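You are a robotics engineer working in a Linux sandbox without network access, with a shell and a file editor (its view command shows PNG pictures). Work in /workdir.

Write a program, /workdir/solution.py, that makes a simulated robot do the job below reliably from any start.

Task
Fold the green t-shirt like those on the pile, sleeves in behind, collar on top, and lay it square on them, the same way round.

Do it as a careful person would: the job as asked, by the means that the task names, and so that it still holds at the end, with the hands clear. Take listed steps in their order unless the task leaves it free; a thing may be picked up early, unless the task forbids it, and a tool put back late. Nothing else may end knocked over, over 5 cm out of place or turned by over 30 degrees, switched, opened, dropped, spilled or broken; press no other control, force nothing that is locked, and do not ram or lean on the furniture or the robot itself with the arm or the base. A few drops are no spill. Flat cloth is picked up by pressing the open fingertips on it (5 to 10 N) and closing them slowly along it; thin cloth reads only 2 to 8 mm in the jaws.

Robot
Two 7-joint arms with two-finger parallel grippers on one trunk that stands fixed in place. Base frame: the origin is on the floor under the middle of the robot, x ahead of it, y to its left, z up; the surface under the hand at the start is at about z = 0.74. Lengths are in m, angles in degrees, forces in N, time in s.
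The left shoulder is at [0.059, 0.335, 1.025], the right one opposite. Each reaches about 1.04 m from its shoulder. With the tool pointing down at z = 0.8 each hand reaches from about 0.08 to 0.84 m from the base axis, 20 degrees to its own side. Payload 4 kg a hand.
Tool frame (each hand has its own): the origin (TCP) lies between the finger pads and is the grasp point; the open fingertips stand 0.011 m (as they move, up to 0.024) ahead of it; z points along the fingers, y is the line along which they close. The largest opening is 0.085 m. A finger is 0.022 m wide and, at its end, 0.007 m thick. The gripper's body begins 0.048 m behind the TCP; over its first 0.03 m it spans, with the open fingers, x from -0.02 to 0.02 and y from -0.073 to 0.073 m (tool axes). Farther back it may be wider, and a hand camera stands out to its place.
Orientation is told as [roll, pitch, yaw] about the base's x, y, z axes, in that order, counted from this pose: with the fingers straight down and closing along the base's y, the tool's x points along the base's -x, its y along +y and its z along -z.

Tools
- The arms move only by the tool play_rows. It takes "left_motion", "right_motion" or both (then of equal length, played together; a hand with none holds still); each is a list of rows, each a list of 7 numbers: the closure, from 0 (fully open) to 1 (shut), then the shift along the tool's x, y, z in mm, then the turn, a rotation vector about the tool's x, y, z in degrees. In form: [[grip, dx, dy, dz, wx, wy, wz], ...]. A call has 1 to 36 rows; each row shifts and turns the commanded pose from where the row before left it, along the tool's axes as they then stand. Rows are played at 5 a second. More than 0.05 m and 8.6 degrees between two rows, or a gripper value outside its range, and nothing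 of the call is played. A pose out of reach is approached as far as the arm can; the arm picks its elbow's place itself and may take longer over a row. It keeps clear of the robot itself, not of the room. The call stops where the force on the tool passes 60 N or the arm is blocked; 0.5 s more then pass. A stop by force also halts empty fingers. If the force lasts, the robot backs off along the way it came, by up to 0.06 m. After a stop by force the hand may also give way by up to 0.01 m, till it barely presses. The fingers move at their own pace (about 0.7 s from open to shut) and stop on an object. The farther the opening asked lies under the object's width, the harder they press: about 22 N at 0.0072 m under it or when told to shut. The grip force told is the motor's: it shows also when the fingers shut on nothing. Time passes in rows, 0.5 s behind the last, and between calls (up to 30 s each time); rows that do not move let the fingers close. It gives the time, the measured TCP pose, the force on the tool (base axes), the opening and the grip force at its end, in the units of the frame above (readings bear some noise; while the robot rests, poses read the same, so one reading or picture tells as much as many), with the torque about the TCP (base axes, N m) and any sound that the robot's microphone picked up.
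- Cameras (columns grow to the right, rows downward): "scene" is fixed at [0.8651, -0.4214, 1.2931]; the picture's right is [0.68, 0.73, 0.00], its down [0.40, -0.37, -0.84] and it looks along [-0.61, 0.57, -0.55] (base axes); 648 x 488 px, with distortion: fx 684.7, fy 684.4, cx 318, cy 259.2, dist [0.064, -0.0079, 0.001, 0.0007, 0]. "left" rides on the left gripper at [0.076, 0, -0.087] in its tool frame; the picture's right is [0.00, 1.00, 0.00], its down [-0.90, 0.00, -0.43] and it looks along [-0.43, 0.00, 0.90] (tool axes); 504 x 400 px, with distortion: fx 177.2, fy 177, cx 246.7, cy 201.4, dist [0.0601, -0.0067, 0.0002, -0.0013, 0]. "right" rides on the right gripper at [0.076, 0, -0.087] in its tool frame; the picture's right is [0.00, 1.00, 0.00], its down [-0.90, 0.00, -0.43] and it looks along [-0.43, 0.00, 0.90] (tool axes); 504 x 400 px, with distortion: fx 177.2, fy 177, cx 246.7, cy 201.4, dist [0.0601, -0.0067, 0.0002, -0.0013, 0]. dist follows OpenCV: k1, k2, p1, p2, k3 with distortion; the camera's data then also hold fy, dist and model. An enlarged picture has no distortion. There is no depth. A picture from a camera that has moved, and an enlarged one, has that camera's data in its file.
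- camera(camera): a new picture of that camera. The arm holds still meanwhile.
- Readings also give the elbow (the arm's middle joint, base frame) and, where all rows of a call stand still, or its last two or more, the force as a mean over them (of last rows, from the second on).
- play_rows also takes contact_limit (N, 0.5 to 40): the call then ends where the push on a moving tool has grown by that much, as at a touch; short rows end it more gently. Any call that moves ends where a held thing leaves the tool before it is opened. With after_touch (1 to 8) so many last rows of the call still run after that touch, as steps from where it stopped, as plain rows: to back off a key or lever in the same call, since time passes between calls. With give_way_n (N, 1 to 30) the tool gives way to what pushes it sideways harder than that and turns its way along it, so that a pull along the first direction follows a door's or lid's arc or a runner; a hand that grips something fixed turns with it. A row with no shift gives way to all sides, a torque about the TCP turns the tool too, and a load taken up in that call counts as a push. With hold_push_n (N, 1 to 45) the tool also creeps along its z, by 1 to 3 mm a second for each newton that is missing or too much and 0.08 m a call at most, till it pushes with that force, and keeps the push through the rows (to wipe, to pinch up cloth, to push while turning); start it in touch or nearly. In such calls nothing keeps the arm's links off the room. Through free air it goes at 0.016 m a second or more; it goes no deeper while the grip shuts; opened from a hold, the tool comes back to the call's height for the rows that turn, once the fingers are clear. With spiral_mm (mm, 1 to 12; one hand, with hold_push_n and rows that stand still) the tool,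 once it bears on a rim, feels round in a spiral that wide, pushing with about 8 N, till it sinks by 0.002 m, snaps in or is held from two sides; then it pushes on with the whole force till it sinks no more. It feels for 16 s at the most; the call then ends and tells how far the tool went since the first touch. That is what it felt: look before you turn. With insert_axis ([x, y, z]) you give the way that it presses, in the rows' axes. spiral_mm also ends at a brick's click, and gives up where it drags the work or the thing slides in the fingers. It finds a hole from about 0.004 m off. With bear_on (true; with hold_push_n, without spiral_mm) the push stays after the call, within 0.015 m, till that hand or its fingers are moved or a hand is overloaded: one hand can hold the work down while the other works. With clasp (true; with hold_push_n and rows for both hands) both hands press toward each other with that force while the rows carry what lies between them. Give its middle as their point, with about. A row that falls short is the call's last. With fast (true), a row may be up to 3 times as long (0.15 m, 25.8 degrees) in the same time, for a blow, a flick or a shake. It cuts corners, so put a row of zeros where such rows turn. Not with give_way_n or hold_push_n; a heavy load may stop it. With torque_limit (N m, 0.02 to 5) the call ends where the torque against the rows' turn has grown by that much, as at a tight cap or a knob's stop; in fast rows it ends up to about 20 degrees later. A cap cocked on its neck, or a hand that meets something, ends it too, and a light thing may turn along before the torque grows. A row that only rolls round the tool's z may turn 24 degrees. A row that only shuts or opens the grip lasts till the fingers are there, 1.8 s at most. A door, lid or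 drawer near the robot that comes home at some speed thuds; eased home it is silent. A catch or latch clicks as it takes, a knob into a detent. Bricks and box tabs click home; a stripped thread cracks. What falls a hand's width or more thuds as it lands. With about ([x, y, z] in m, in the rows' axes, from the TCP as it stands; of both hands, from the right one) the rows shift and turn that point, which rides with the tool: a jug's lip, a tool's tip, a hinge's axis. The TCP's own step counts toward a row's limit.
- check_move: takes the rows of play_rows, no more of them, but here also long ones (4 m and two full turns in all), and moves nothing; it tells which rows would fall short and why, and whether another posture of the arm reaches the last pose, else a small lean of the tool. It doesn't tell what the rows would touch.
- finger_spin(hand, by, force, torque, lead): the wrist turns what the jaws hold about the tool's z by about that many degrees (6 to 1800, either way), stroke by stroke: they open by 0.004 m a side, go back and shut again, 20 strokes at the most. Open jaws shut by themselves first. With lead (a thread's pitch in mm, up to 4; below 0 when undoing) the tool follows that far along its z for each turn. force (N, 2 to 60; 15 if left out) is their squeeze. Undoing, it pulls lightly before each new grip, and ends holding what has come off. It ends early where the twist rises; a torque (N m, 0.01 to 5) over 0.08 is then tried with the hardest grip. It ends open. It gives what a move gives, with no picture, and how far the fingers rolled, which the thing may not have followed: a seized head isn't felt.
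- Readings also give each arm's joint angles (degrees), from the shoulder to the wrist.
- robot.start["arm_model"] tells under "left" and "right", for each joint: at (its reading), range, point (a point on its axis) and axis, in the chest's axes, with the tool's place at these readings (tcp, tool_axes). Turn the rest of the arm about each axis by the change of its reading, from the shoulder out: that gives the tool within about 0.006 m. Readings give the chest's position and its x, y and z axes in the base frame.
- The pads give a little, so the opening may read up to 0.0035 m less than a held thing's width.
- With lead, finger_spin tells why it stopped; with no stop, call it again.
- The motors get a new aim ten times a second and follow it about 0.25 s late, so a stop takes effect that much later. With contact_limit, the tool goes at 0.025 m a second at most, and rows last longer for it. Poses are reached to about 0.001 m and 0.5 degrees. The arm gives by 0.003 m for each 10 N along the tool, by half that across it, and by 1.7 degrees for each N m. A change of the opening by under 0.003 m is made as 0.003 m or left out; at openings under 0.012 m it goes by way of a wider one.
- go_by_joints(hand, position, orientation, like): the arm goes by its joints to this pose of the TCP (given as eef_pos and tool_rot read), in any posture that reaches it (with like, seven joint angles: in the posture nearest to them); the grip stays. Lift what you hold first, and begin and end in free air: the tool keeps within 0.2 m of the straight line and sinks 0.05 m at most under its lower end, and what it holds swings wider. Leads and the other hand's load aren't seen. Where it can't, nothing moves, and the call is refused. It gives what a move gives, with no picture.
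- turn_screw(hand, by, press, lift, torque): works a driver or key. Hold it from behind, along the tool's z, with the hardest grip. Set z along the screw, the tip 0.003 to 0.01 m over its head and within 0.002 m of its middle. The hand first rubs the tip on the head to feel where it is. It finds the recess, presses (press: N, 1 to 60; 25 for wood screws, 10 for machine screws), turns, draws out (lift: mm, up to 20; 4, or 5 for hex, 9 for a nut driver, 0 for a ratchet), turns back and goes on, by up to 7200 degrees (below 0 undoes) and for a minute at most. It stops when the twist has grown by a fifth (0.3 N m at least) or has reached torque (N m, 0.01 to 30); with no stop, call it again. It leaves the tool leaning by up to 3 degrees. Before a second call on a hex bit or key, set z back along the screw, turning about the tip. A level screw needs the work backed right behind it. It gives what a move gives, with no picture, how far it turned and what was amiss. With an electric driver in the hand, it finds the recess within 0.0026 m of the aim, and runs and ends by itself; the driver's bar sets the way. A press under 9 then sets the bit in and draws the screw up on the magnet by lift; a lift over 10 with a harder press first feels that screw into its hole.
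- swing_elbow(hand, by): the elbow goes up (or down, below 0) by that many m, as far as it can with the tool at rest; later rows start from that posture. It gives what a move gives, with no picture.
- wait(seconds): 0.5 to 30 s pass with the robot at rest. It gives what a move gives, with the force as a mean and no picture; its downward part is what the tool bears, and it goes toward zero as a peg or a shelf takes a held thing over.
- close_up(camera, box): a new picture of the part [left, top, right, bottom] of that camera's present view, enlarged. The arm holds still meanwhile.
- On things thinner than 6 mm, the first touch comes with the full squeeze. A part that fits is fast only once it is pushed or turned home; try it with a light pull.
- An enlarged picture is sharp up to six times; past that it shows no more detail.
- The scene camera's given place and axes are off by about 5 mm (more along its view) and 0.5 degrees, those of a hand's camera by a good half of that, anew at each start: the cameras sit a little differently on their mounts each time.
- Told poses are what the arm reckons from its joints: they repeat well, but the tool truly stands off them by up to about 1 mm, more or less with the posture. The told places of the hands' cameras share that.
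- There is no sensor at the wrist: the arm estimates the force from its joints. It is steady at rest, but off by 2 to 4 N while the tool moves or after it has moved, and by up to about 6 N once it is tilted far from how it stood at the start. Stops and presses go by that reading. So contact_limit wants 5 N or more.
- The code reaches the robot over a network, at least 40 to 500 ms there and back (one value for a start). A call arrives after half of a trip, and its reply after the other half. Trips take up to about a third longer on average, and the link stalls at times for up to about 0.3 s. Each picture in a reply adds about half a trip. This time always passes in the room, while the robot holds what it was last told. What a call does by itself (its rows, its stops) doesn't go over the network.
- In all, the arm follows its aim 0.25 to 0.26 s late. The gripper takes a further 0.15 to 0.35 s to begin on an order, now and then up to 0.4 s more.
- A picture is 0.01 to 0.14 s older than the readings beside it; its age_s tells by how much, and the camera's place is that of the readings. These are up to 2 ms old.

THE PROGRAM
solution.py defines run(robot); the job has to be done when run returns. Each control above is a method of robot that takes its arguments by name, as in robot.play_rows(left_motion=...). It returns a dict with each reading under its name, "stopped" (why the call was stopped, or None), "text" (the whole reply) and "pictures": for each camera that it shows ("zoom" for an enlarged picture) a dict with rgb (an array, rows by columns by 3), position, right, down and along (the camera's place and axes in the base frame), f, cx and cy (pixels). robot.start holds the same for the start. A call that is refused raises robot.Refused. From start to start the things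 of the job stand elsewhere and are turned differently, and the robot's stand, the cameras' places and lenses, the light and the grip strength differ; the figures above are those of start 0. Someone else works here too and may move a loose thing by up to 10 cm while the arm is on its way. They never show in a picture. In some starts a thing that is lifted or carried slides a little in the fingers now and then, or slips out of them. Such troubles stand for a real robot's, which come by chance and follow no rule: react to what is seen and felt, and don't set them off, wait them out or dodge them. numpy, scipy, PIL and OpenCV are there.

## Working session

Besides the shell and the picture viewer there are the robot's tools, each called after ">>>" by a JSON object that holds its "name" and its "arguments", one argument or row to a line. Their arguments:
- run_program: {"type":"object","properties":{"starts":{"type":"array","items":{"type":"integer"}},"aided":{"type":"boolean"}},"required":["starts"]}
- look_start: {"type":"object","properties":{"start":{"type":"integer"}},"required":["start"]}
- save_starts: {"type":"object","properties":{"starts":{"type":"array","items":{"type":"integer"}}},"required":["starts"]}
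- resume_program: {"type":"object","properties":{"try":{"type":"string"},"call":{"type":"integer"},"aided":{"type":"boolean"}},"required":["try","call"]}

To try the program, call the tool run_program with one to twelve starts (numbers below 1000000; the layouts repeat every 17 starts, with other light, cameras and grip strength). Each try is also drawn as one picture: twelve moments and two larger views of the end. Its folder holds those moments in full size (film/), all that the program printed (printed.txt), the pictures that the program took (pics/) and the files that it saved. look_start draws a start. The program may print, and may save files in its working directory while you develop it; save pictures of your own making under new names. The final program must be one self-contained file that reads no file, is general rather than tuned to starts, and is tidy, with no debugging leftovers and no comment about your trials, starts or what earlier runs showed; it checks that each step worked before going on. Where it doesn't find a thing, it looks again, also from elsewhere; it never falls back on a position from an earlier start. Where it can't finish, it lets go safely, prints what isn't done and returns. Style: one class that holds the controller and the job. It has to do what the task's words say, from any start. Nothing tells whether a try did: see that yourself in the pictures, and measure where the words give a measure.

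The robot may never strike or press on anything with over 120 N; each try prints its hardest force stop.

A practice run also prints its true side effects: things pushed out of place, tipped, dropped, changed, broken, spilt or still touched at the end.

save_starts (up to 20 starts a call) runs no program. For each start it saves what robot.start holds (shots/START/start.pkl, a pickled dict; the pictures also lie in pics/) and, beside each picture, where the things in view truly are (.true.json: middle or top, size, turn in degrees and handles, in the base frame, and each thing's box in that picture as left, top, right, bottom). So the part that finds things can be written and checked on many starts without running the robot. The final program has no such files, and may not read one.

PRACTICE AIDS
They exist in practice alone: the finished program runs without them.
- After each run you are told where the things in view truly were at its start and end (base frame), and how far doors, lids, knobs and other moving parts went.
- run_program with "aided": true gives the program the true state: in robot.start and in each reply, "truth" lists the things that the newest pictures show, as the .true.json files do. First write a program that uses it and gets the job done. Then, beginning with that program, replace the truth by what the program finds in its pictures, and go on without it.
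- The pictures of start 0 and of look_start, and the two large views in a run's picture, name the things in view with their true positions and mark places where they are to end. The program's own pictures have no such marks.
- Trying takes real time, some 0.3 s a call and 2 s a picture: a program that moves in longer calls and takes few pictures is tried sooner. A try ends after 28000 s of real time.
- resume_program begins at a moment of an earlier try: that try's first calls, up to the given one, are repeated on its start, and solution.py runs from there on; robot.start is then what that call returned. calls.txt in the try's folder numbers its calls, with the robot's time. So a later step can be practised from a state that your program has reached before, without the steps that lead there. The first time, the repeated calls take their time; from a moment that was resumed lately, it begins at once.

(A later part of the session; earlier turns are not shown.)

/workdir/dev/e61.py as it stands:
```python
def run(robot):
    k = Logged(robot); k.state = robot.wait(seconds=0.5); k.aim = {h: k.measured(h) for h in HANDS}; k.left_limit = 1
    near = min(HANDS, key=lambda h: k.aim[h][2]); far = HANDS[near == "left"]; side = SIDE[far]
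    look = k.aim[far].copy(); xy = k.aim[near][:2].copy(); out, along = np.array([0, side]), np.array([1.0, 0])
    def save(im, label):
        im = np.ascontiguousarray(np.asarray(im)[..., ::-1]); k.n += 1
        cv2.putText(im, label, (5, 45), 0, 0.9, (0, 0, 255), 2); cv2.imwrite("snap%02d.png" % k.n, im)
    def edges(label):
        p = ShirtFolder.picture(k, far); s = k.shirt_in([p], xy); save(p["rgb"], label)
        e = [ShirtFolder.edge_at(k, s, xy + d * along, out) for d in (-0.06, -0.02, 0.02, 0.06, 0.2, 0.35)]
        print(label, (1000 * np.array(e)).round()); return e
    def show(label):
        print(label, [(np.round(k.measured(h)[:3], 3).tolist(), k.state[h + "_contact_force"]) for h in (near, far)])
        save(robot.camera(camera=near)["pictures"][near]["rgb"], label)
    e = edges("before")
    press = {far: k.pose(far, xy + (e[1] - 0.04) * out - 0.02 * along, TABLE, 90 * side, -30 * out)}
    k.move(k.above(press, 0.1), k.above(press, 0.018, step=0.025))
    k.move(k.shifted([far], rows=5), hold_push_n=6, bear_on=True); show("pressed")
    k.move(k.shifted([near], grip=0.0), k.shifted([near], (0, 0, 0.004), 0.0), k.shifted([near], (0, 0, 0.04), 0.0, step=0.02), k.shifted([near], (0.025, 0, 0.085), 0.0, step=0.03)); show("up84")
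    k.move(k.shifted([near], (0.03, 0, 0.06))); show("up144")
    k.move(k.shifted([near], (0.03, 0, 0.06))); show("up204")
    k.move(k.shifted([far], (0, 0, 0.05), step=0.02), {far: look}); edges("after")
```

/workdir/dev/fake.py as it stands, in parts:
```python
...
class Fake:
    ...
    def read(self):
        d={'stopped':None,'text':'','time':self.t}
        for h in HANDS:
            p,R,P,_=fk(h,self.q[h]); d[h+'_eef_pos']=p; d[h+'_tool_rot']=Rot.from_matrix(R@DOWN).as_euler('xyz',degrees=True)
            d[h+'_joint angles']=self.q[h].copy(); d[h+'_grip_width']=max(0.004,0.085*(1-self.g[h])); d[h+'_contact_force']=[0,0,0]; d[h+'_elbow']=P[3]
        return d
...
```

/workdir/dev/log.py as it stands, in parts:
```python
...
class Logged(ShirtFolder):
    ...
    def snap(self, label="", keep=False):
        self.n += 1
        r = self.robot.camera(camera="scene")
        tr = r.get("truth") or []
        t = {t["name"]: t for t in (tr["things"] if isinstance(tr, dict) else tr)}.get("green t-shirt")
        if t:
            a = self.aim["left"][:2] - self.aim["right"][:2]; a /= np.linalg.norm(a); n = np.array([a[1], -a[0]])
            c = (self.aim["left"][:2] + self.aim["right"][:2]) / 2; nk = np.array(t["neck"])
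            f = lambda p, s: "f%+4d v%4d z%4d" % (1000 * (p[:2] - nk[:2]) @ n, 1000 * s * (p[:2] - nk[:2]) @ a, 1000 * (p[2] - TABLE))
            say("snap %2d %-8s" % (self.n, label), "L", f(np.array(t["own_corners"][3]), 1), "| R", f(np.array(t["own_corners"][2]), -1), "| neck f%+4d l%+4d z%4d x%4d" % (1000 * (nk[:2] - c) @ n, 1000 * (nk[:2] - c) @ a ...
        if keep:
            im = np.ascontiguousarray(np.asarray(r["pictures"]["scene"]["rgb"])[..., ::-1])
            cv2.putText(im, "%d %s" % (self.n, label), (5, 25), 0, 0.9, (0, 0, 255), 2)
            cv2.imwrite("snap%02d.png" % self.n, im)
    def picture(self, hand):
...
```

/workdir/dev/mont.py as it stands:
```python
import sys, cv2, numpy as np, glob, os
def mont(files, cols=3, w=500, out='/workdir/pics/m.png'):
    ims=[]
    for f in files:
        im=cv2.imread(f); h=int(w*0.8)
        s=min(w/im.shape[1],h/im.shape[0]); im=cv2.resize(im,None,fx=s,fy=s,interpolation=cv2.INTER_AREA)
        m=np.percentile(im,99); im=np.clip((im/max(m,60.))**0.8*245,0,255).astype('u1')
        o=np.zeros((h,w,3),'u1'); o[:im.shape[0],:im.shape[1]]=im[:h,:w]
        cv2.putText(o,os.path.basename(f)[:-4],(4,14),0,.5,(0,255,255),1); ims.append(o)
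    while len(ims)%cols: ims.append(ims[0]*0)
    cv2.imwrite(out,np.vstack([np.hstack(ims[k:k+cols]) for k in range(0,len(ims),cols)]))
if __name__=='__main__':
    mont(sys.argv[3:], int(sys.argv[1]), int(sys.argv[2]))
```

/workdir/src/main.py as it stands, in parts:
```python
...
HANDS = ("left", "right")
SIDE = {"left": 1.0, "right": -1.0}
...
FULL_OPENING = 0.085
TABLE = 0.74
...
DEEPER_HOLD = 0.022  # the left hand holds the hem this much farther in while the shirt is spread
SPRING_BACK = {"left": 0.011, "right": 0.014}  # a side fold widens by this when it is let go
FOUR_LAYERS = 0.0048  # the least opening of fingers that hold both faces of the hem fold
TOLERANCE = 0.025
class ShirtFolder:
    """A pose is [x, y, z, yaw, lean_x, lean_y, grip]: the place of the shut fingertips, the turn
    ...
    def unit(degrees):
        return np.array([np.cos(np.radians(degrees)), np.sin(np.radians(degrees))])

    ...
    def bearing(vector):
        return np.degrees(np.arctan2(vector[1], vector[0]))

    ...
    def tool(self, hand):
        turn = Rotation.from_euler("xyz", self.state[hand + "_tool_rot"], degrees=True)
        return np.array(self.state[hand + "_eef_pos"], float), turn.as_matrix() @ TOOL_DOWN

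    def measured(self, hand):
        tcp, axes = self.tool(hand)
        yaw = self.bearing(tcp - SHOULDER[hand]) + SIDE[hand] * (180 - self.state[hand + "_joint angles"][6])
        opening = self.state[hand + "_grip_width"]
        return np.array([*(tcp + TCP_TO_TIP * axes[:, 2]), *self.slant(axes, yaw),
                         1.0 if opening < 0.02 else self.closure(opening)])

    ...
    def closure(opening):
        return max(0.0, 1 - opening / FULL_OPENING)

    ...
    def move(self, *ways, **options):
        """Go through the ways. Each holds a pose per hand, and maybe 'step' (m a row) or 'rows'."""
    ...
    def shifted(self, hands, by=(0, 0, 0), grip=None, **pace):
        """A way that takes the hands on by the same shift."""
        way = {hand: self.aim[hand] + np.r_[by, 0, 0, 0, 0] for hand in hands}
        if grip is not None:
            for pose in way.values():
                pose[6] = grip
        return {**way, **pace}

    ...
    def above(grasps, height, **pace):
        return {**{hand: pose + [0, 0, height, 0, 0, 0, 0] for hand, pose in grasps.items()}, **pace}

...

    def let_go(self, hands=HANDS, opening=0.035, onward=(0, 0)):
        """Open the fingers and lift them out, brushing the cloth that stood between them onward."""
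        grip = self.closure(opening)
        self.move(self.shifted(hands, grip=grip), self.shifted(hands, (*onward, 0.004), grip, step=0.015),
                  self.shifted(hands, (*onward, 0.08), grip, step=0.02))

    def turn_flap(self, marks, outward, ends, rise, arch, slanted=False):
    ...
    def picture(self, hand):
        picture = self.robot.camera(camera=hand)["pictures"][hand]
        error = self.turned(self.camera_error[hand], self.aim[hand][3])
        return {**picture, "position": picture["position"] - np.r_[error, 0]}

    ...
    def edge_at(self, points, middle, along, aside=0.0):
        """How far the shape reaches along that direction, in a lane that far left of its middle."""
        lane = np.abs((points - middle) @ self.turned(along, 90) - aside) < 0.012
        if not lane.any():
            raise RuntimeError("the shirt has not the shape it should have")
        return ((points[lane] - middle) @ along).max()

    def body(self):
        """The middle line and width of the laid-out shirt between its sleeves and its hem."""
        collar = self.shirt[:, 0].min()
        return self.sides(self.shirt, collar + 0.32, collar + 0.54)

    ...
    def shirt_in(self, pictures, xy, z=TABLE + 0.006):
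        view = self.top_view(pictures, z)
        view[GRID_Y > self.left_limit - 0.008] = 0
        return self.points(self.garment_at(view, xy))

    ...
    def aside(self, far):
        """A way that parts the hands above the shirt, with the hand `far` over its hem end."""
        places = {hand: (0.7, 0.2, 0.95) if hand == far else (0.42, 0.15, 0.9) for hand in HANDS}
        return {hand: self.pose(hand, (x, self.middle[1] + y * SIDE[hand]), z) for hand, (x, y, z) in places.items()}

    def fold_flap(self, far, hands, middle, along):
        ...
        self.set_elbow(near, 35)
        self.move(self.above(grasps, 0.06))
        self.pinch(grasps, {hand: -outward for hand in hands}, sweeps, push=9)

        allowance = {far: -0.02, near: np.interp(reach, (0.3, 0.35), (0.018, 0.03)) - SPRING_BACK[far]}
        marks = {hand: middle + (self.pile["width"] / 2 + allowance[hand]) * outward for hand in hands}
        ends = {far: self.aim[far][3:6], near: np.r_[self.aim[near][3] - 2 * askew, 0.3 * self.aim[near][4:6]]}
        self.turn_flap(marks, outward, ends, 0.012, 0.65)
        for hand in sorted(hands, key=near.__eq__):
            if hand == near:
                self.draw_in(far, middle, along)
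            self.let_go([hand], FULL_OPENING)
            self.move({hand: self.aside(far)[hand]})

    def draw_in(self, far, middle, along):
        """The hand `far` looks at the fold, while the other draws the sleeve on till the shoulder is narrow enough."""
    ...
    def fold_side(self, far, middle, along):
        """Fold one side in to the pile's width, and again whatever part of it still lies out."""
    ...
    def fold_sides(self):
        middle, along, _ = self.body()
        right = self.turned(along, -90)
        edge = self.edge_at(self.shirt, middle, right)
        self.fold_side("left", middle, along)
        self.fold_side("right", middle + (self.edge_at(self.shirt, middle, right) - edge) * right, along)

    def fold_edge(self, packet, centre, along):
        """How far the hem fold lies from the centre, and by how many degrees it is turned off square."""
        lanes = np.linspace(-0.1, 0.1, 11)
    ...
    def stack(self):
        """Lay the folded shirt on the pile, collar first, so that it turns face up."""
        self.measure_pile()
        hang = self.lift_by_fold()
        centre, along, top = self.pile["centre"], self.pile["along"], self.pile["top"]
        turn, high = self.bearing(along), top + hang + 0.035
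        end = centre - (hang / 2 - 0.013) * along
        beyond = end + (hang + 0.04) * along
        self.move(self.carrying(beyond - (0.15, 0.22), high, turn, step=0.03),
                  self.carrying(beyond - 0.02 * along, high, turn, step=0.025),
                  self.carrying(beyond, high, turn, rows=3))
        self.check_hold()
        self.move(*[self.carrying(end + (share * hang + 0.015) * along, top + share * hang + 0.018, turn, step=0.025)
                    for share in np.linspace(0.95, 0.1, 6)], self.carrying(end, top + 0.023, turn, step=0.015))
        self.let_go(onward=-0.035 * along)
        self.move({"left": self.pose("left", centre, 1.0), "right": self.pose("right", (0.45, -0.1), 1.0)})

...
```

>>> {"name": "resume_program", "arguments": {
  "try": "028_start98",
  "call": 57
}}

```text
start 98: the program crashed; ended at 152 s after 6 calls; force stops 0; side effects: none; picture: runs/057_start98/film.png
truly, at the start (base frame, m): green t-shirt middle [0.404, 0.051, 0.753], its own corners (two of the hem, then the upper outer ends) [[0.599, -0.174, 0.742], [0.599, 0.246, 0.741], [0.279, 0.305, 0.752], [0.294, -0.182, 0.776]], the middle of its top edge [0.267, 0.062, 0.743], 45% lying open; small martini glass middle [0.567, -0.345, 0.796], turned 90.0 degrees; folded green t-shirt middle [0.423, 0.476, 0.769], turned -89.0 degrees; folded green t-shirt middle [0.44, 0.481, 0.749], turned -91.0 degrees; carafe stopper middle [0.56, -0.418, 0.758], turned 90.0 degrees; small holder middle [0.56, -0.446, 0.746], turned -90.0 degrees; atomiser cap middle [0.56, -0.472, 0.764], turned 90.0 degrees; napkin middle [0.379, -0.445, 0.74], its own corners [[0.245, -0.309, 0.741], [0.241, -0.569, 0.742], [0.504, -0.576, 0.741], [0.508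, -0.316, 0.741]], 100% lying open
truly, at the end (base frame, m): green t-shirt middle [0.563, -0.012, 0.746], its own corners (two of the hem, then the upper outer ends) [[0.823, 0.0, 0.746], [0.873, -0.217, 0.757], [0.379, -0.293, 0.747], [0.399, 0.078, 0.781]], the middle of its top edge [0.259, 0.044, 0.742], 69% lying open; folded green t-shirt middle [0.423, 0.476, 0.769], turned -89.0 degrees; folded green t-shirt middle [0.44, 0.481, 0.749], turned -91.0 degrees
before [77. 71. 61. 59. 37. 21.]
pressed [([0.399, 0.107, 0.753], [0.2, -4.7, -3.4]), ([0.379, 0.146, 0.764], [-1.6, 4.3, 8.0])]
Traceback (most recent call last):
  File "solution.py", line 920, in run
    k.move(k.shifted([near], grip=0.0), k.shifted([near], (0, 0, 0.004), 0.0), k.shifted([near], (0, 0, 0.04), 0.0, step=0.02), k.shifted([near], (0.025, 0, 0.085), 0.0, step=0.03)); show("up84")
    ~~~~~~^^^^^^^^^^^^^^^^^^^^^^^^^^^^^^^^^^^^^^^^^^^^^^^^^^^^^^^^^^^^^^^^^^^^^^^^^^^^^^^^^^^^^^^^^^^^^^^^^^^^^^^^^^^^^^^^^^^^^^^^^^^^^^^^^^^^^^^^^^^^^^^^^^^^^^^^^^^^^^^^^^^^^^^^^^^
  File "solution.py", line 833, in move
    return super().move(*ways, **options)
           ~~~~~~~~~~~~^^^^^^^^^^^^^^^^^^
  File "solution.py", line 160, in move
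    raise RuntimeError(self.state["stopped"] or "an arm fell short of its way")
RuntimeError: stopped in row 6 (right hand): the arm was blocked (hand on the other arm); the commanded pose is now the measured one
```

```bash
cd /workdir; python3 dev/mont.py 4 390 runs/056_start132/snap*.png runs/057_start98/snap*.png
```

```text
(no output)
```

View /workdir/pics/m.png

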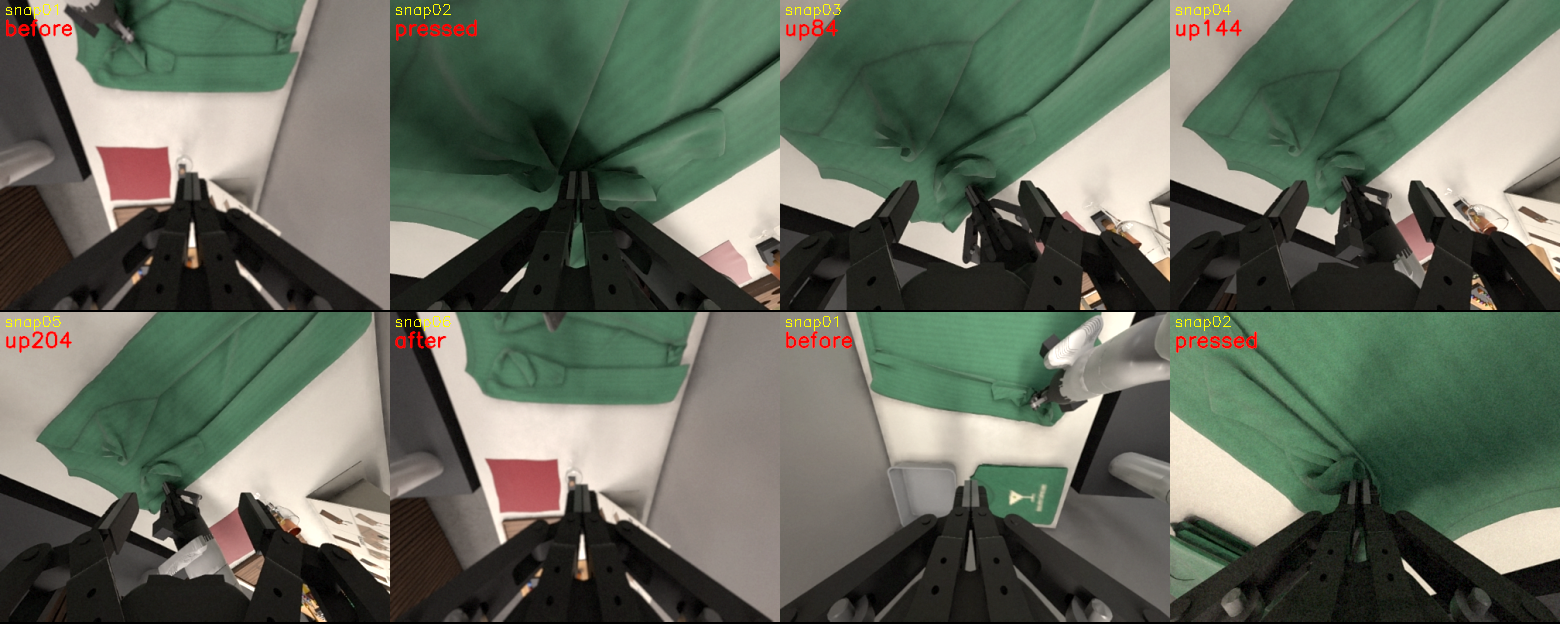

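```bash
cd /workdir; python3 - <<'E'
s=open('dev/e61.py').read()
s=s.replace("(e[1] - 0.04) * out - 0.02 * along, TABLE, 90 * side, -30 * out)","(e[1] - 0.03) * out - 0.035 * along, TABLE, 90 * side, -50 * out)")
s=s.replace("k.above(press, 0.018, step=0.025))","k.above(press, 0.026, step=0.025))")
s=s.replace("hold_push_n=6, bear_on=True)","hold_push_n=6, bear_on=True, insert_axis=(-k.tool(far)[1][2]).tolist())")
s=s.replace('''print(label, [(np.round''','''print(label, k.state[far + "_joint angles"] if label == "pressed" else "", [(np.round''')
s=s.replace('''    k.move(k.shifted([far], rows=5)''','''    print(k.measured(far).round(3)); k.move(k.shifted([far], rows=5)''')
open('dev/e61.py','w').write(s)
E
(cat src/main.py dev/log.py dev/e61.py) > solution.py
```

```text
(no output)
```

>>> {"name": "resume_program", "arguments": {
  "try": "028_start98",
  "call": 57
}}

```text
start 98: the program ran to its end; ended at 160 s after 13 calls; force stops 0; side effects: none; picture: runs/058_start98/film.png
truly, at the start (base frame, m): green t-shirt middle [0.404, 0.051, 0.753], its own corners (two of the hem, then the upper outer ends) [[0.599, -0.174, 0.742], [0.599, 0.246, 0.741], [0.279, 0.305, 0.752], [0.294, -0.182, 0.776]], the middle of its top edge [0.267, 0.062, 0.743], 45% lying open; small martini glass middle [0.567, -0.345, 0.796], turned 90.0 degrees; folded green t-shirt middle [0.423, 0.476, 0.769], turned -89.0 degrees; folded green t-shirt middle [0.44, 0.481, 0.749], turned -91.0 degrees; carafe stopper middle [0.56, -0.418, 0.758], turned 90.0 degrees; small holder middle [0.56, -0.446, 0.746], turned -90.0 degrees; atomiser cap middle [0.56, -0.472, 0.764], turned 90.0 degrees; napkin middle [0.379, -0.445, 0.74], its own corners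 [[0.245, -0.309, 0.741], [0.241, -0.569, 0.742], [0.504, -0.576, 0.741], [0.508, -0.316, 0.741]], 100% lying open
truly, at the end (base frame, m): green t-shirt middle [0.576, -0.01, 0.746], its own corners (two of the hem, then the upper outer ends) [[0.837, -0.008, 0.746], [0.878, -0.226, 0.757], [0.377, -0.287, 0.748], [0.433, 0.094, 0.783]], the middle of its top edge [0.278, 0.062, 0.742], 68% lying open; folded green t-shirt middle [0.423, 0.476, 0.769], turned -89.0 degrees; folded green t-shirt middle [0.44, 0.481, 0.749], turned -91.0 degrees
before [77. 71. 61. 57. 37. 21.]
[ 3.6400e-01  1.5100e-01  7.6600e-01  8.9741e+01 -8.0000e-03 -5.0201e+01
  1.0000e+00]
pressed [-45.5, 63.9, -43.2, 130.4, -40.2, 14.2, 147.4] [([0.399, 0.111, 0.758], [0.7, -0.9, 2.0]), ([0.364, 0.153, 0.756], [-1.4, -0.4, 0.2])]
up84  [([0.424, 0.11, 0.842], [-0.5, -0.6, 1.5]), ([0.364, 0.152, 0.753], [-2.3, 0.9, 5.6])]
up144  [([0.453, 0.111, 0.902], [-0.2, 0.1, 0.5]), ([0.364, 0.152, 0.753], [-2.4, 1.1, 5.6])]
up204  [([0.484, 0.111, 0.963], [0.4, 1.0, 1.6]), ([0.364, 0.152, 0.753], [-2.3, 0.9, 5.6])]
after [-179.  -85.  -21.  -11.   39.   19.]
```

>>> {"name": "resume_program", "arguments": {
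  "try": "053_start193",
  "call": 62
}}

```text
start 193: the program crashed; ended at 146 s after 3 calls; force stops 0; side effects: crew shirt is still touched; picture: runs/059_start193/film.png
truly, at the start (base frame, m): green t-shirt middle [0.402, -0.023, 0.753], its own corners (two of the hem, then the upper outer ends) [[0.601, -0.244, 0.742], [0.594, 0.18, 0.741], [0.272, 0.23, 0.751], [0.296, -0.257, 0.777]], the middle of its top edge [0.265, -0.014, 0.742], 45% lying open; small martini glass middle [0.567, -0.395, 0.796], turned 90.0 degrees; carafe stopper middle [0.56, -0.468, 0.758], turned 90.0 degrees; small holder middle [0.56, -0.496, 0.746], turned -90.0 degrees; atomiser cap middle [0.56, -0.522, 0.764], turned 90.0 degrees; napkin middle [0.379, -0.495, 0.74], its own corners [[0.245, -0.359, 0.741], [0.241, -0.619, 0.742], [0.504, -0.626, 0.741], [0.508, -0.366, 0.741]], 100% lying open; folded green t-shirt middle [0.423, 0.426, 0.769], turned -89.0 degrees; folded green t-shirt middle [0.441, 0.431, 0.749], turned -91.0 degrees
truly, at the end (base frame, m): green t-shirt middle [0.566, -0.094, 0.747], its own corners (two of the hem, then the upper outer ends) [[0.834, -0.053, 0.746], [0.871, -0.281, 0.759], [0.365, -0.316, 0.753], [0.384, -0.06, 0.779]], the middle of its top edge [0.261, -0.041, 0.742], 66% lying open; folded green t-shirt middle [0.423, 0.426, 0.769], turned -89.0 degrees; folded green t-shirt middle [0.441, 0.431, 0.749], turned -91.0 degrees
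before [155. 155. 157. 153. 143. 133.]
Traceback (most recent call last):
  File "solution.py", line 918, in run
    k.move(k.above(press, 0.1), k.above(press, 0.026, step=0.025))
    ~~~~~~^^^^^^^^^^^^^^^^^^^^^^^^^^^^^^^^^^^^^^^^^^^^^^^^^^^^^^^^
  File "solution.py", line 833, in move
    return super().move(*ways, **options)
           ~~~~~~~~~~~~^^^^^^^^^^^^^^^^^^
  File "solution.py", line 160, in move
    raise RuntimeError(self.state["stopped"] or "an arm fell short of its way")
RuntimeError: stopped in row 12 (left hand): the arm was blocked (upper arm on something outside); the commanded pose is now the measured one
```

```bash
cd /workdir; python3 - <<'E'
import cv2
a=cv2.imread('runs/059_start193/film.png'); cv2.imwrite('/tmp/end193.png',a[600:,:640])
E
python3 dev/mont.py 4 390 runs/058_start98/snap*.png /tmp/end193.png; tail -4 runs/059_start193/log.txt
```

```text
run t=146.0 real=37 stopped in row 12 (left hand): the arm was blocked (upper arm on something outside); the commanded pose is now the measured one 
     L [0.356 0.052 0.792] [ 89  -1 -50] F [-1.5, -1.3, -1.3] w0.0000 [-35  66 -58 133 -45  -1 138]
     R [ 0.397 -0.07   0.762] [-232    6    7] F [1.3, 0.9, 2.7] w0.0036 [  18   37  -26  119   40   22 -127]
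```

View /workdir/pics/m.png

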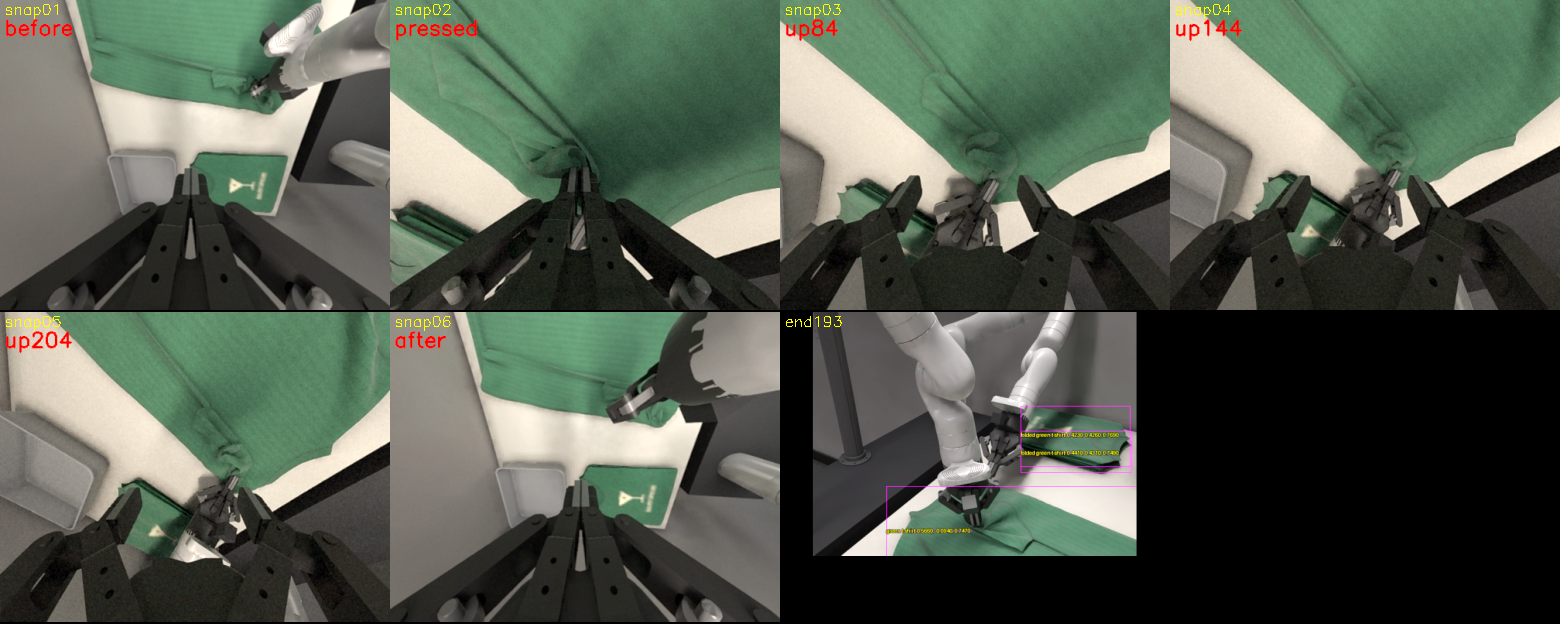

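```bash
cd /workdir; cat > dev/e62.py <<'E'
def run(robot):
    k = Logged(robot); k.state = robot.wait(seconds=0.5); k.aim = {h: k.measured(h) for h in HANDS}; k.left_limit = 1
    near = min(HANDS, key=lambda h: k.aim[h][2]); far = HANDS[near == "left"]; side = SIDE[far]
    xy = k.aim[near][:2].copy(); out, along = np.array([0, side]), np.array([1.0, 0])
    def edges(label):
        p = ShirtFolder.picture(k, far); s = k.shirt_in([p], xy); pickle.dump({"pic": p, "tip": k.measured(near)}, open("far_%s.pkl" % label, "wb"))
        e = [ShirtFolder.edge_at(k, s, xy + d * along, out) for d in (-0.06, -0.02, 0.02, 0.06, 0.2, 0.35)]
        print(label, (1000 * np.array(e)).round())
        im = np.ascontiguousarray(np.asarray(robot.camera(camera=near)["pictures"][near]["rgb"])[..., ::-1]); k.n += 1
        cv2.putText(im, label, (5, 45), 0, 0.9, (0, 0, 255), 2); cv2.imwrite("snap%02d.png" % k.n, im)
    edges("held")
    k.move(k.shifted([near], grip=0.0), k.shifted([near], (0, 0, 0.004), 0.0), k.shifted([near], (0, 0, 0.04), 0.0, step=0.02)); edges("40")
    k.move(k.shifted([near], (0, 0, 0.04), step=0.02)); edges("80")
    k.move(k.shifted([near], (0, 0, 0.05))); edges("130")
    k.move(k.shifted([near], (0, 0, 0.05))); edges("180")
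    k.move(k.shifted([near], (0, 0, 0.06))); edges("240")
E
(cat src/main.py dev/log.py dev/e62.py) > solution.py
```

```text
(no output)
```

>>> {"name": "resume_program", "arguments": {
  "try": "053_start193",
  "call": 62
}}

```text
start 193: the program ran to its end; ended at 151 s after 18 calls; force stops 0; side effects: none; picture: runs/060_start193/film.png
truly, at the start (base frame, m): green t-shirt middle [0.402, -0.023, 0.753], its own corners (two of the hem, then the upper outer ends) [[0.601, -0.244, 0.742], [0.594, 0.18, 0.741], [0.272, 0.23, 0.751], [0.296, -0.257, 0.777]], the middle of its top edge [0.265, -0.014, 0.742], 45% lying open; small martini glass middle [0.567, -0.395, 0.796], turned 90.0 degrees; carafe stopper middle [0.56, -0.468, 0.758], turned 90.0 degrees; small holder middle [0.56, -0.496, 0.746], turned -90.0 degrees; atomiser cap middle [0.56, -0.522, 0.764], turned 90.0 degrees; napkin middle [0.379, -0.495, 0.74], its own corners [[0.245, -0.359, 0.741], [0.241, -0.619, 0.742], [0.504, -0.626, 0.741], [0.508, -0.366, 0.741]], 100% lying open; folded green t-shirt middle [0.423, 0.426, 0.769], turned -89.0 degrees; folded green t-shirt middle [0.441, 0.431, 0.749], turned -91.0 degrees
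truly, at the end (base frame, m): green t-shirt middle [0.562, -0.106, 0.747], its own corners (two of the hem, then the upper outer ends) [[0.825, -0.063, 0.755], [0.868, -0.28, 0.759], [0.365, -0.316, 0.753], [0.379, -0.156, 0.755]], the middle of its top edge [0.261, -0.041, 0.742], 62% lying open
held [155. 155. 157. 153. 143. 133.]
40 [155. 155. 155. 149. 127. 119.]
80 [155. 153. 149. 143. 123. 109.]
130 [145. 145. 141. 135. 119. 105.]
180 [145. 145. 141. 135. 119. 105.]
240 [145. 145. 141. 135. 119. 105.]
```

>>> {"name": "resume_program", "arguments": {
  "try": "039_start132",
  "call": 74
}}

```text
start 132: the program ran to its end; ended at 200 s after 18 calls; force stops 0; side effects: none; picture: runs/061_start132/film.png
truly, at the start (base frame, m): green t-shirt middle [0.404, 0.051, 0.753], its own corners (two of the hem, then the upper outer ends) [[0.599, -0.174, 0.742], [0.599, 0.246, 0.741], [0.279, 0.305, 0.752], [0.294, -0.182, 0.776]], the middle of its top edge [0.267, 0.061, 0.743], 45% lying open; small martini glass middle [0.567, -0.345, 0.796], turned 90.0 degrees; folded green t-shirt middle [0.424, 0.476, 0.769], turned -89.0 degrees; folded green t-shirt middle [0.441, 0.481, 0.749], turned -91.0 degrees; carafe stopper middle [0.56, -0.418, 0.758], turned 90.0 degrees; small holder middle [0.56, -0.446, 0.746], turned -90.0 degrees; atomiser cap middle [0.56, -0.472, 0.764], turned 90.0 degrees; napkin middle [0.378, -0.445, 0.74], its own corners [[0.245, -0.309, 0.741], [0.241, -0.569, 0.742], [0.504, -0.576, 0.741], [0.508, -0.316, 0.741]], 100% lying open
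truly, at the end (base frame, m): green t-shirt middle [0.591, 0.013, 0.749], its own corners (two of the hem, then the upper outer ends) [[0.847, -0.004, 0.758], [0.906, -0.018, 0.747], [0.459, -0.029, 0.765], [0.378, 0.059, 0.747]], the middle of its top edge [0.291, 0.024, 0.742], 48% lying open; small martini glass middle [0.567, -0.345, 0.796], turned 90.0 degrees
held [117. 119. 119. 119. 121. 121.]
40 [117. 119. 119. 119. 121. 121.]
80 [117. 119. 119. 119. 121. 121.]
130 [117. 119. 119. 119. 121. 121.]
180 [117. 119. 119. 119. 121. 121.]
240 [117. 119. 119. 119. 121. 121.]
```

```bash
cd /workdir; python3 dev/mont.py 6 260 runs/060_start193/snap*.png runs/061_start132/snap*.png
```

```text
(no output)
```

View /workdir/pics/m.png

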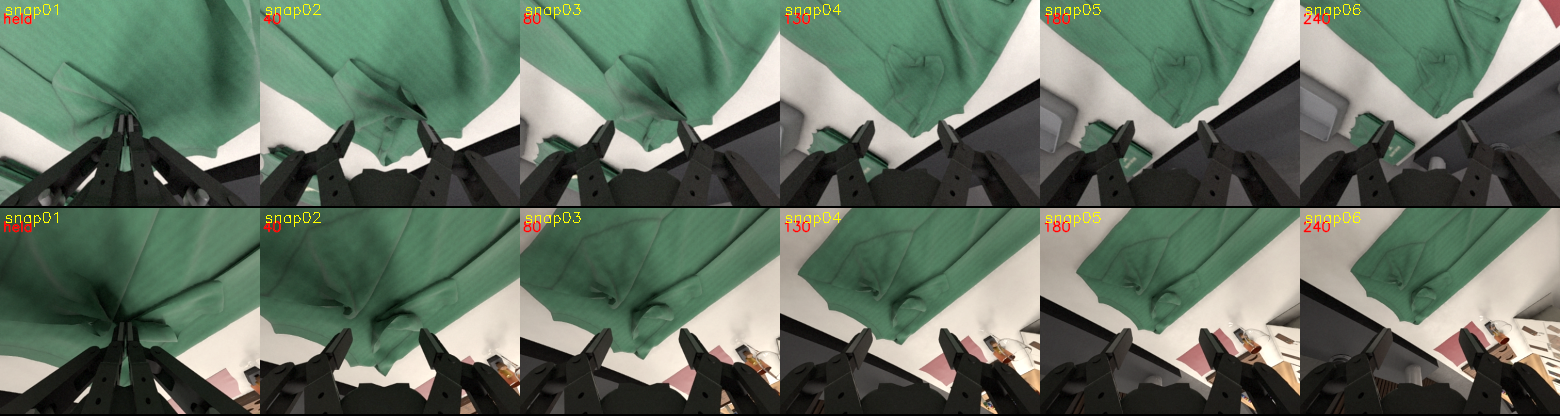

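```bash
cd /workdir; python3 - <<'E'
s=open('dev/e62.py').read()
i=s.index('    k.move(k.shifted([near], grip=0.0)')
s=s[:i]+'''    k.move(k.shifted([near], grip=0.0), k.shifted([near], (0, 0, 0.004), 0.0), k.shifted([near], (0, 0, 0.024), 0.0, step=0.02), k.shifted([near], (0.02, 0.008 * side, 0.064), 0.0, step=0.024)); edges("64")
    for z in (104, 144, 184, 224):
        k.move(k.shifted([near], (0.02, 0.008 * side, 0.04))); edges(str(z))
'''
open('dev/e63.py','w').write(s)
E
(cat src/main.py dev/log.py dev/e63.py) > solution.py
```

```text
(no output)
```

>>> {"name": "resume_program", "arguments": {
  "try": "053_start193",
  "call": 62
}}

```text
start 193: the program ran to its end; ended at 151 s after 18 calls; force stops 0; side effects: none; picture: runs/062_start193/film.png
truly, at the start (base frame, m): green t-shirt middle [0.402, -0.023, 0.753], its own corners (two of the hem, then the upper outer ends) [[0.601, -0.244, 0.742], [0.594, 0.18, 0.741], [0.272, 0.23, 0.751], [0.296, -0.257, 0.777]], the middle of its top edge [0.265, -0.014, 0.742], 45% lying open; small martini glass middle [0.567, -0.395, 0.796], turned 90.0 degrees; carafe stopper middle [0.56, -0.468, 0.758], turned 90.0 degrees; small holder middle [0.56, -0.496, 0.746], turned -90.0 degrees; atomiser cap middle [0.56, -0.522, 0.764], turned 90.0 degrees; napkin middle [0.379, -0.495, 0.74], its own corners [[0.245, -0.359, 0.741], [0.241, -0.619, 0.742], [0.504, -0.626, 0.741], [0.508, -0.366, 0.741]], 100% lying open; folded green t-shirt middle [0.423, 0.426, 0.769], turned -89.0 degrees; folded green t-shirt middle [0.441, 0.431, 0.749], turned -91.0 degrees
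truly, at the end (base frame, m): green t-shirt middle [0.565, -0.096, 0.746], its own corners (two of the hem, then the upper outer ends) [[0.833, -0.055, 0.746], [0.869, -0.281, 0.759], [0.365, -0.316, 0.753], [0.374, -0.124, 0.752]], the middle of its top edge [0.261, -0.04, 0.742], 65% lying open
held [155. 155. 157. 153. 143. 133.]
64 [155. 155. 155. 151. 131. 123.]
104 [155. 155. 157. 151. 133. 125.]
144 [155. 155. 157. 151. 131. 125.]
184 [155. 155. 157. 151. 131. 125.]
224 [155. 155. 157. 151. 131. 125.]
```

```bash
cd /workdir; python3 dev/mont.py 6 260 runs/062_start193/snap*.png
```

```text
(no output)
```

View /workdir/pics/m.png

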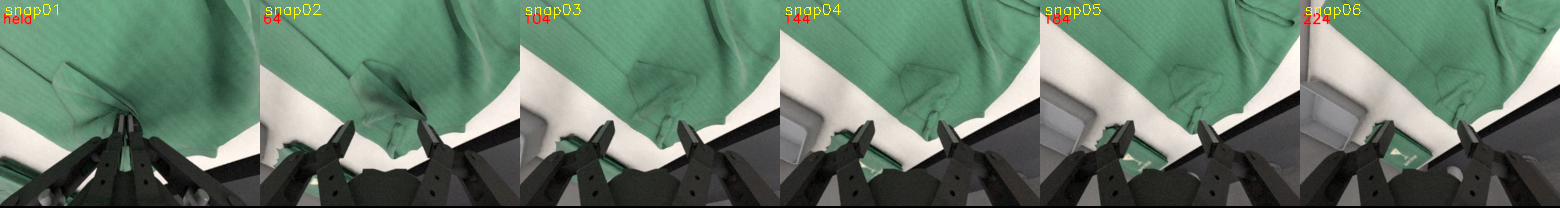

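```bash
cd /workdir; python3 - <<'E'
s=open('src/main.py').read()
def rep(a,b):
    global s
    assert s.count(a)==1,a
    s=s.replace(a,b)
rep('''    def let_go(self, hands=HANDS, opening=0.035, onward=(0, 0)):
        """Open the fingers and lift them out, brushing the cloth that stood between them onward."""
        grip = self.closure(opening)
        self.move(self.shifted(hands, grip=grip), self.shifted(hands, (*onward, 0.004), grip, step=0.015),
                  self.shifted(hands, (*onward, 0.08), grip, step=0.02))
''','''    def let_go(self, hands=HANDS, opening=0.035, onward=(0, 0), away=(0, 0, 0.057)):
        """Open the fingers, brush the cloth that stood between them onward, lift them out and take them away."""
        grip, out = self.closure(opening), np.r_[onward, 0.023]
        self.move(self.shifted(hands, grip=grip), self.shifted(hands, (*onward, 0.004), grip, step=0.015),
                  self.shifted(hands, out, grip, step=0.02), self.shifted(hands, out + away, grip, step=0.02))
''')
rep('''        for hand in sorted(hands, key=near.__eq__):
            if hand == near:
                self.draw_in(far, middle, along)
            self.let_go([hand], FULL_OPENING)
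            self.move({hand: self.aside(far)[hand]})
''','''        if far in hands:
            self.let_go([far], FULL_OPENING)
            self.move({far: self.aside(far)[far]})
        if near in hands:
            self.draw_in(far, middle, along)
            # This way the sleeve goes slack, so that a cuff caught on a fingertip drops off.
            self.let_go([near], FULL_OPENING, away=np.r_[0.07 * along + 0.03 * outward, 0.14])
            self.move({near: self.aside(far)[near] + [0, 0, 0.05, 0, 0, 0, 0]})
''')
rep('''        self.fold_side("right", middle + (self.edge_at(self.shirt, middle, right) - edge) * right, along)
''','''        self.fold_side("right", middle + (self.edge_at(self.shirt, middle, right) - edge) * right, along)
        if self.body()[2] < self.pile["width"] - 0.06:
            raise RuntimeError("a side was dragged too far in")
''')
rep('''SPRING_BACK = {"left": 0.011, "right": 0.014}  # a side fold widens by this when it is let go
''','''SPRING_BACK = {"left": 0.011, "right": 0.013}  # a side fold widens by this when the shirt is turned over
''')
rep('''        centre, along, top = self.pile["centre"], self.pile["along"], self.pile["top"]
        turn, high = self.bearing(along), top + hang + 0.035
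''','''        turn, top = self.bearing(self.pile["along"]), self.pile["top"]
        centre, along, high = self.pile["centre"] + (0, 0.0035), self.unit(turn + 0.7), top + hang + 0.035
''')
open('src/main.py','w').write(s)
E
awk 'length>120{print FILENAME": "FNR}' src/main.py; cp src/main.py solution.py; cp src/main.py src/main_063.py; python3 -c "import solution"; python3 dev/kdry.py 7 12 2 16 2>&1 | tail -12 | cut -c1-200; cp src/main.py solution.py
```

```text
start      err 0.000(7) clear 0.248(16) cam 0.216(16) q4 89(2) q6lo 74(2) q6hi 102(7) q7 156(12) q3 74(7) wall 0.166(7) low 0.371(2)
quarter    err 0.000(7) clear 0.198(12) cam 0.200(7) q4 119(2) q6lo 13(2) q6hi 103(7) q7 113(7) q3 49(7) wall 0.166(7) low 0.092(7)
spread     err 0.000(2) clear 0.187(7) cam 0.252(16) q4 128(16) q6lo 19(16) q6hi 106(16) q7 159(16) q3 36(16) wall 0.077(2) low 0.117(16)
smooth     err 0.000(16) clear 0.408(16) cam 0.253(16) q4 128(16) q6lo 20(16) q6hi 100(7) q7 134(2) q3 21(2) wall 0.166(2) low 0.120(7)
side left  err 0.000(16) clear 0.195(7) cam 0.237(16) q4 125(2) q6lo 15(16) q6hi 117(16) q7 129(16) q3 98(16) wall 0.166(2) low 0.130(12)
side right err 0.000(12) clear 0.179(2) cam 0.238(16) q4 122(16) q6lo 9(2) q6hi 117(2) q7 134(2) q3 97(2) wall 0.166(2) low 0.129(7)
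hem        err 0.000(12) clear 0.291(12) cam 0.144(12) q4 126(16) q6lo 8(2) q6hi 100(7) q7 126(2) q3 48(2) wall 0.158(7) low 0.144(7)
stack      err 0.000(7) clear 0.187(16) cam 0.124(12) q4 138(2) q6lo -8(2) q6hi 100(12) q7 148(16) q3 48(2) wall 0.055(2) low 0.127(16)
time [264, 271, 271, 274]
```

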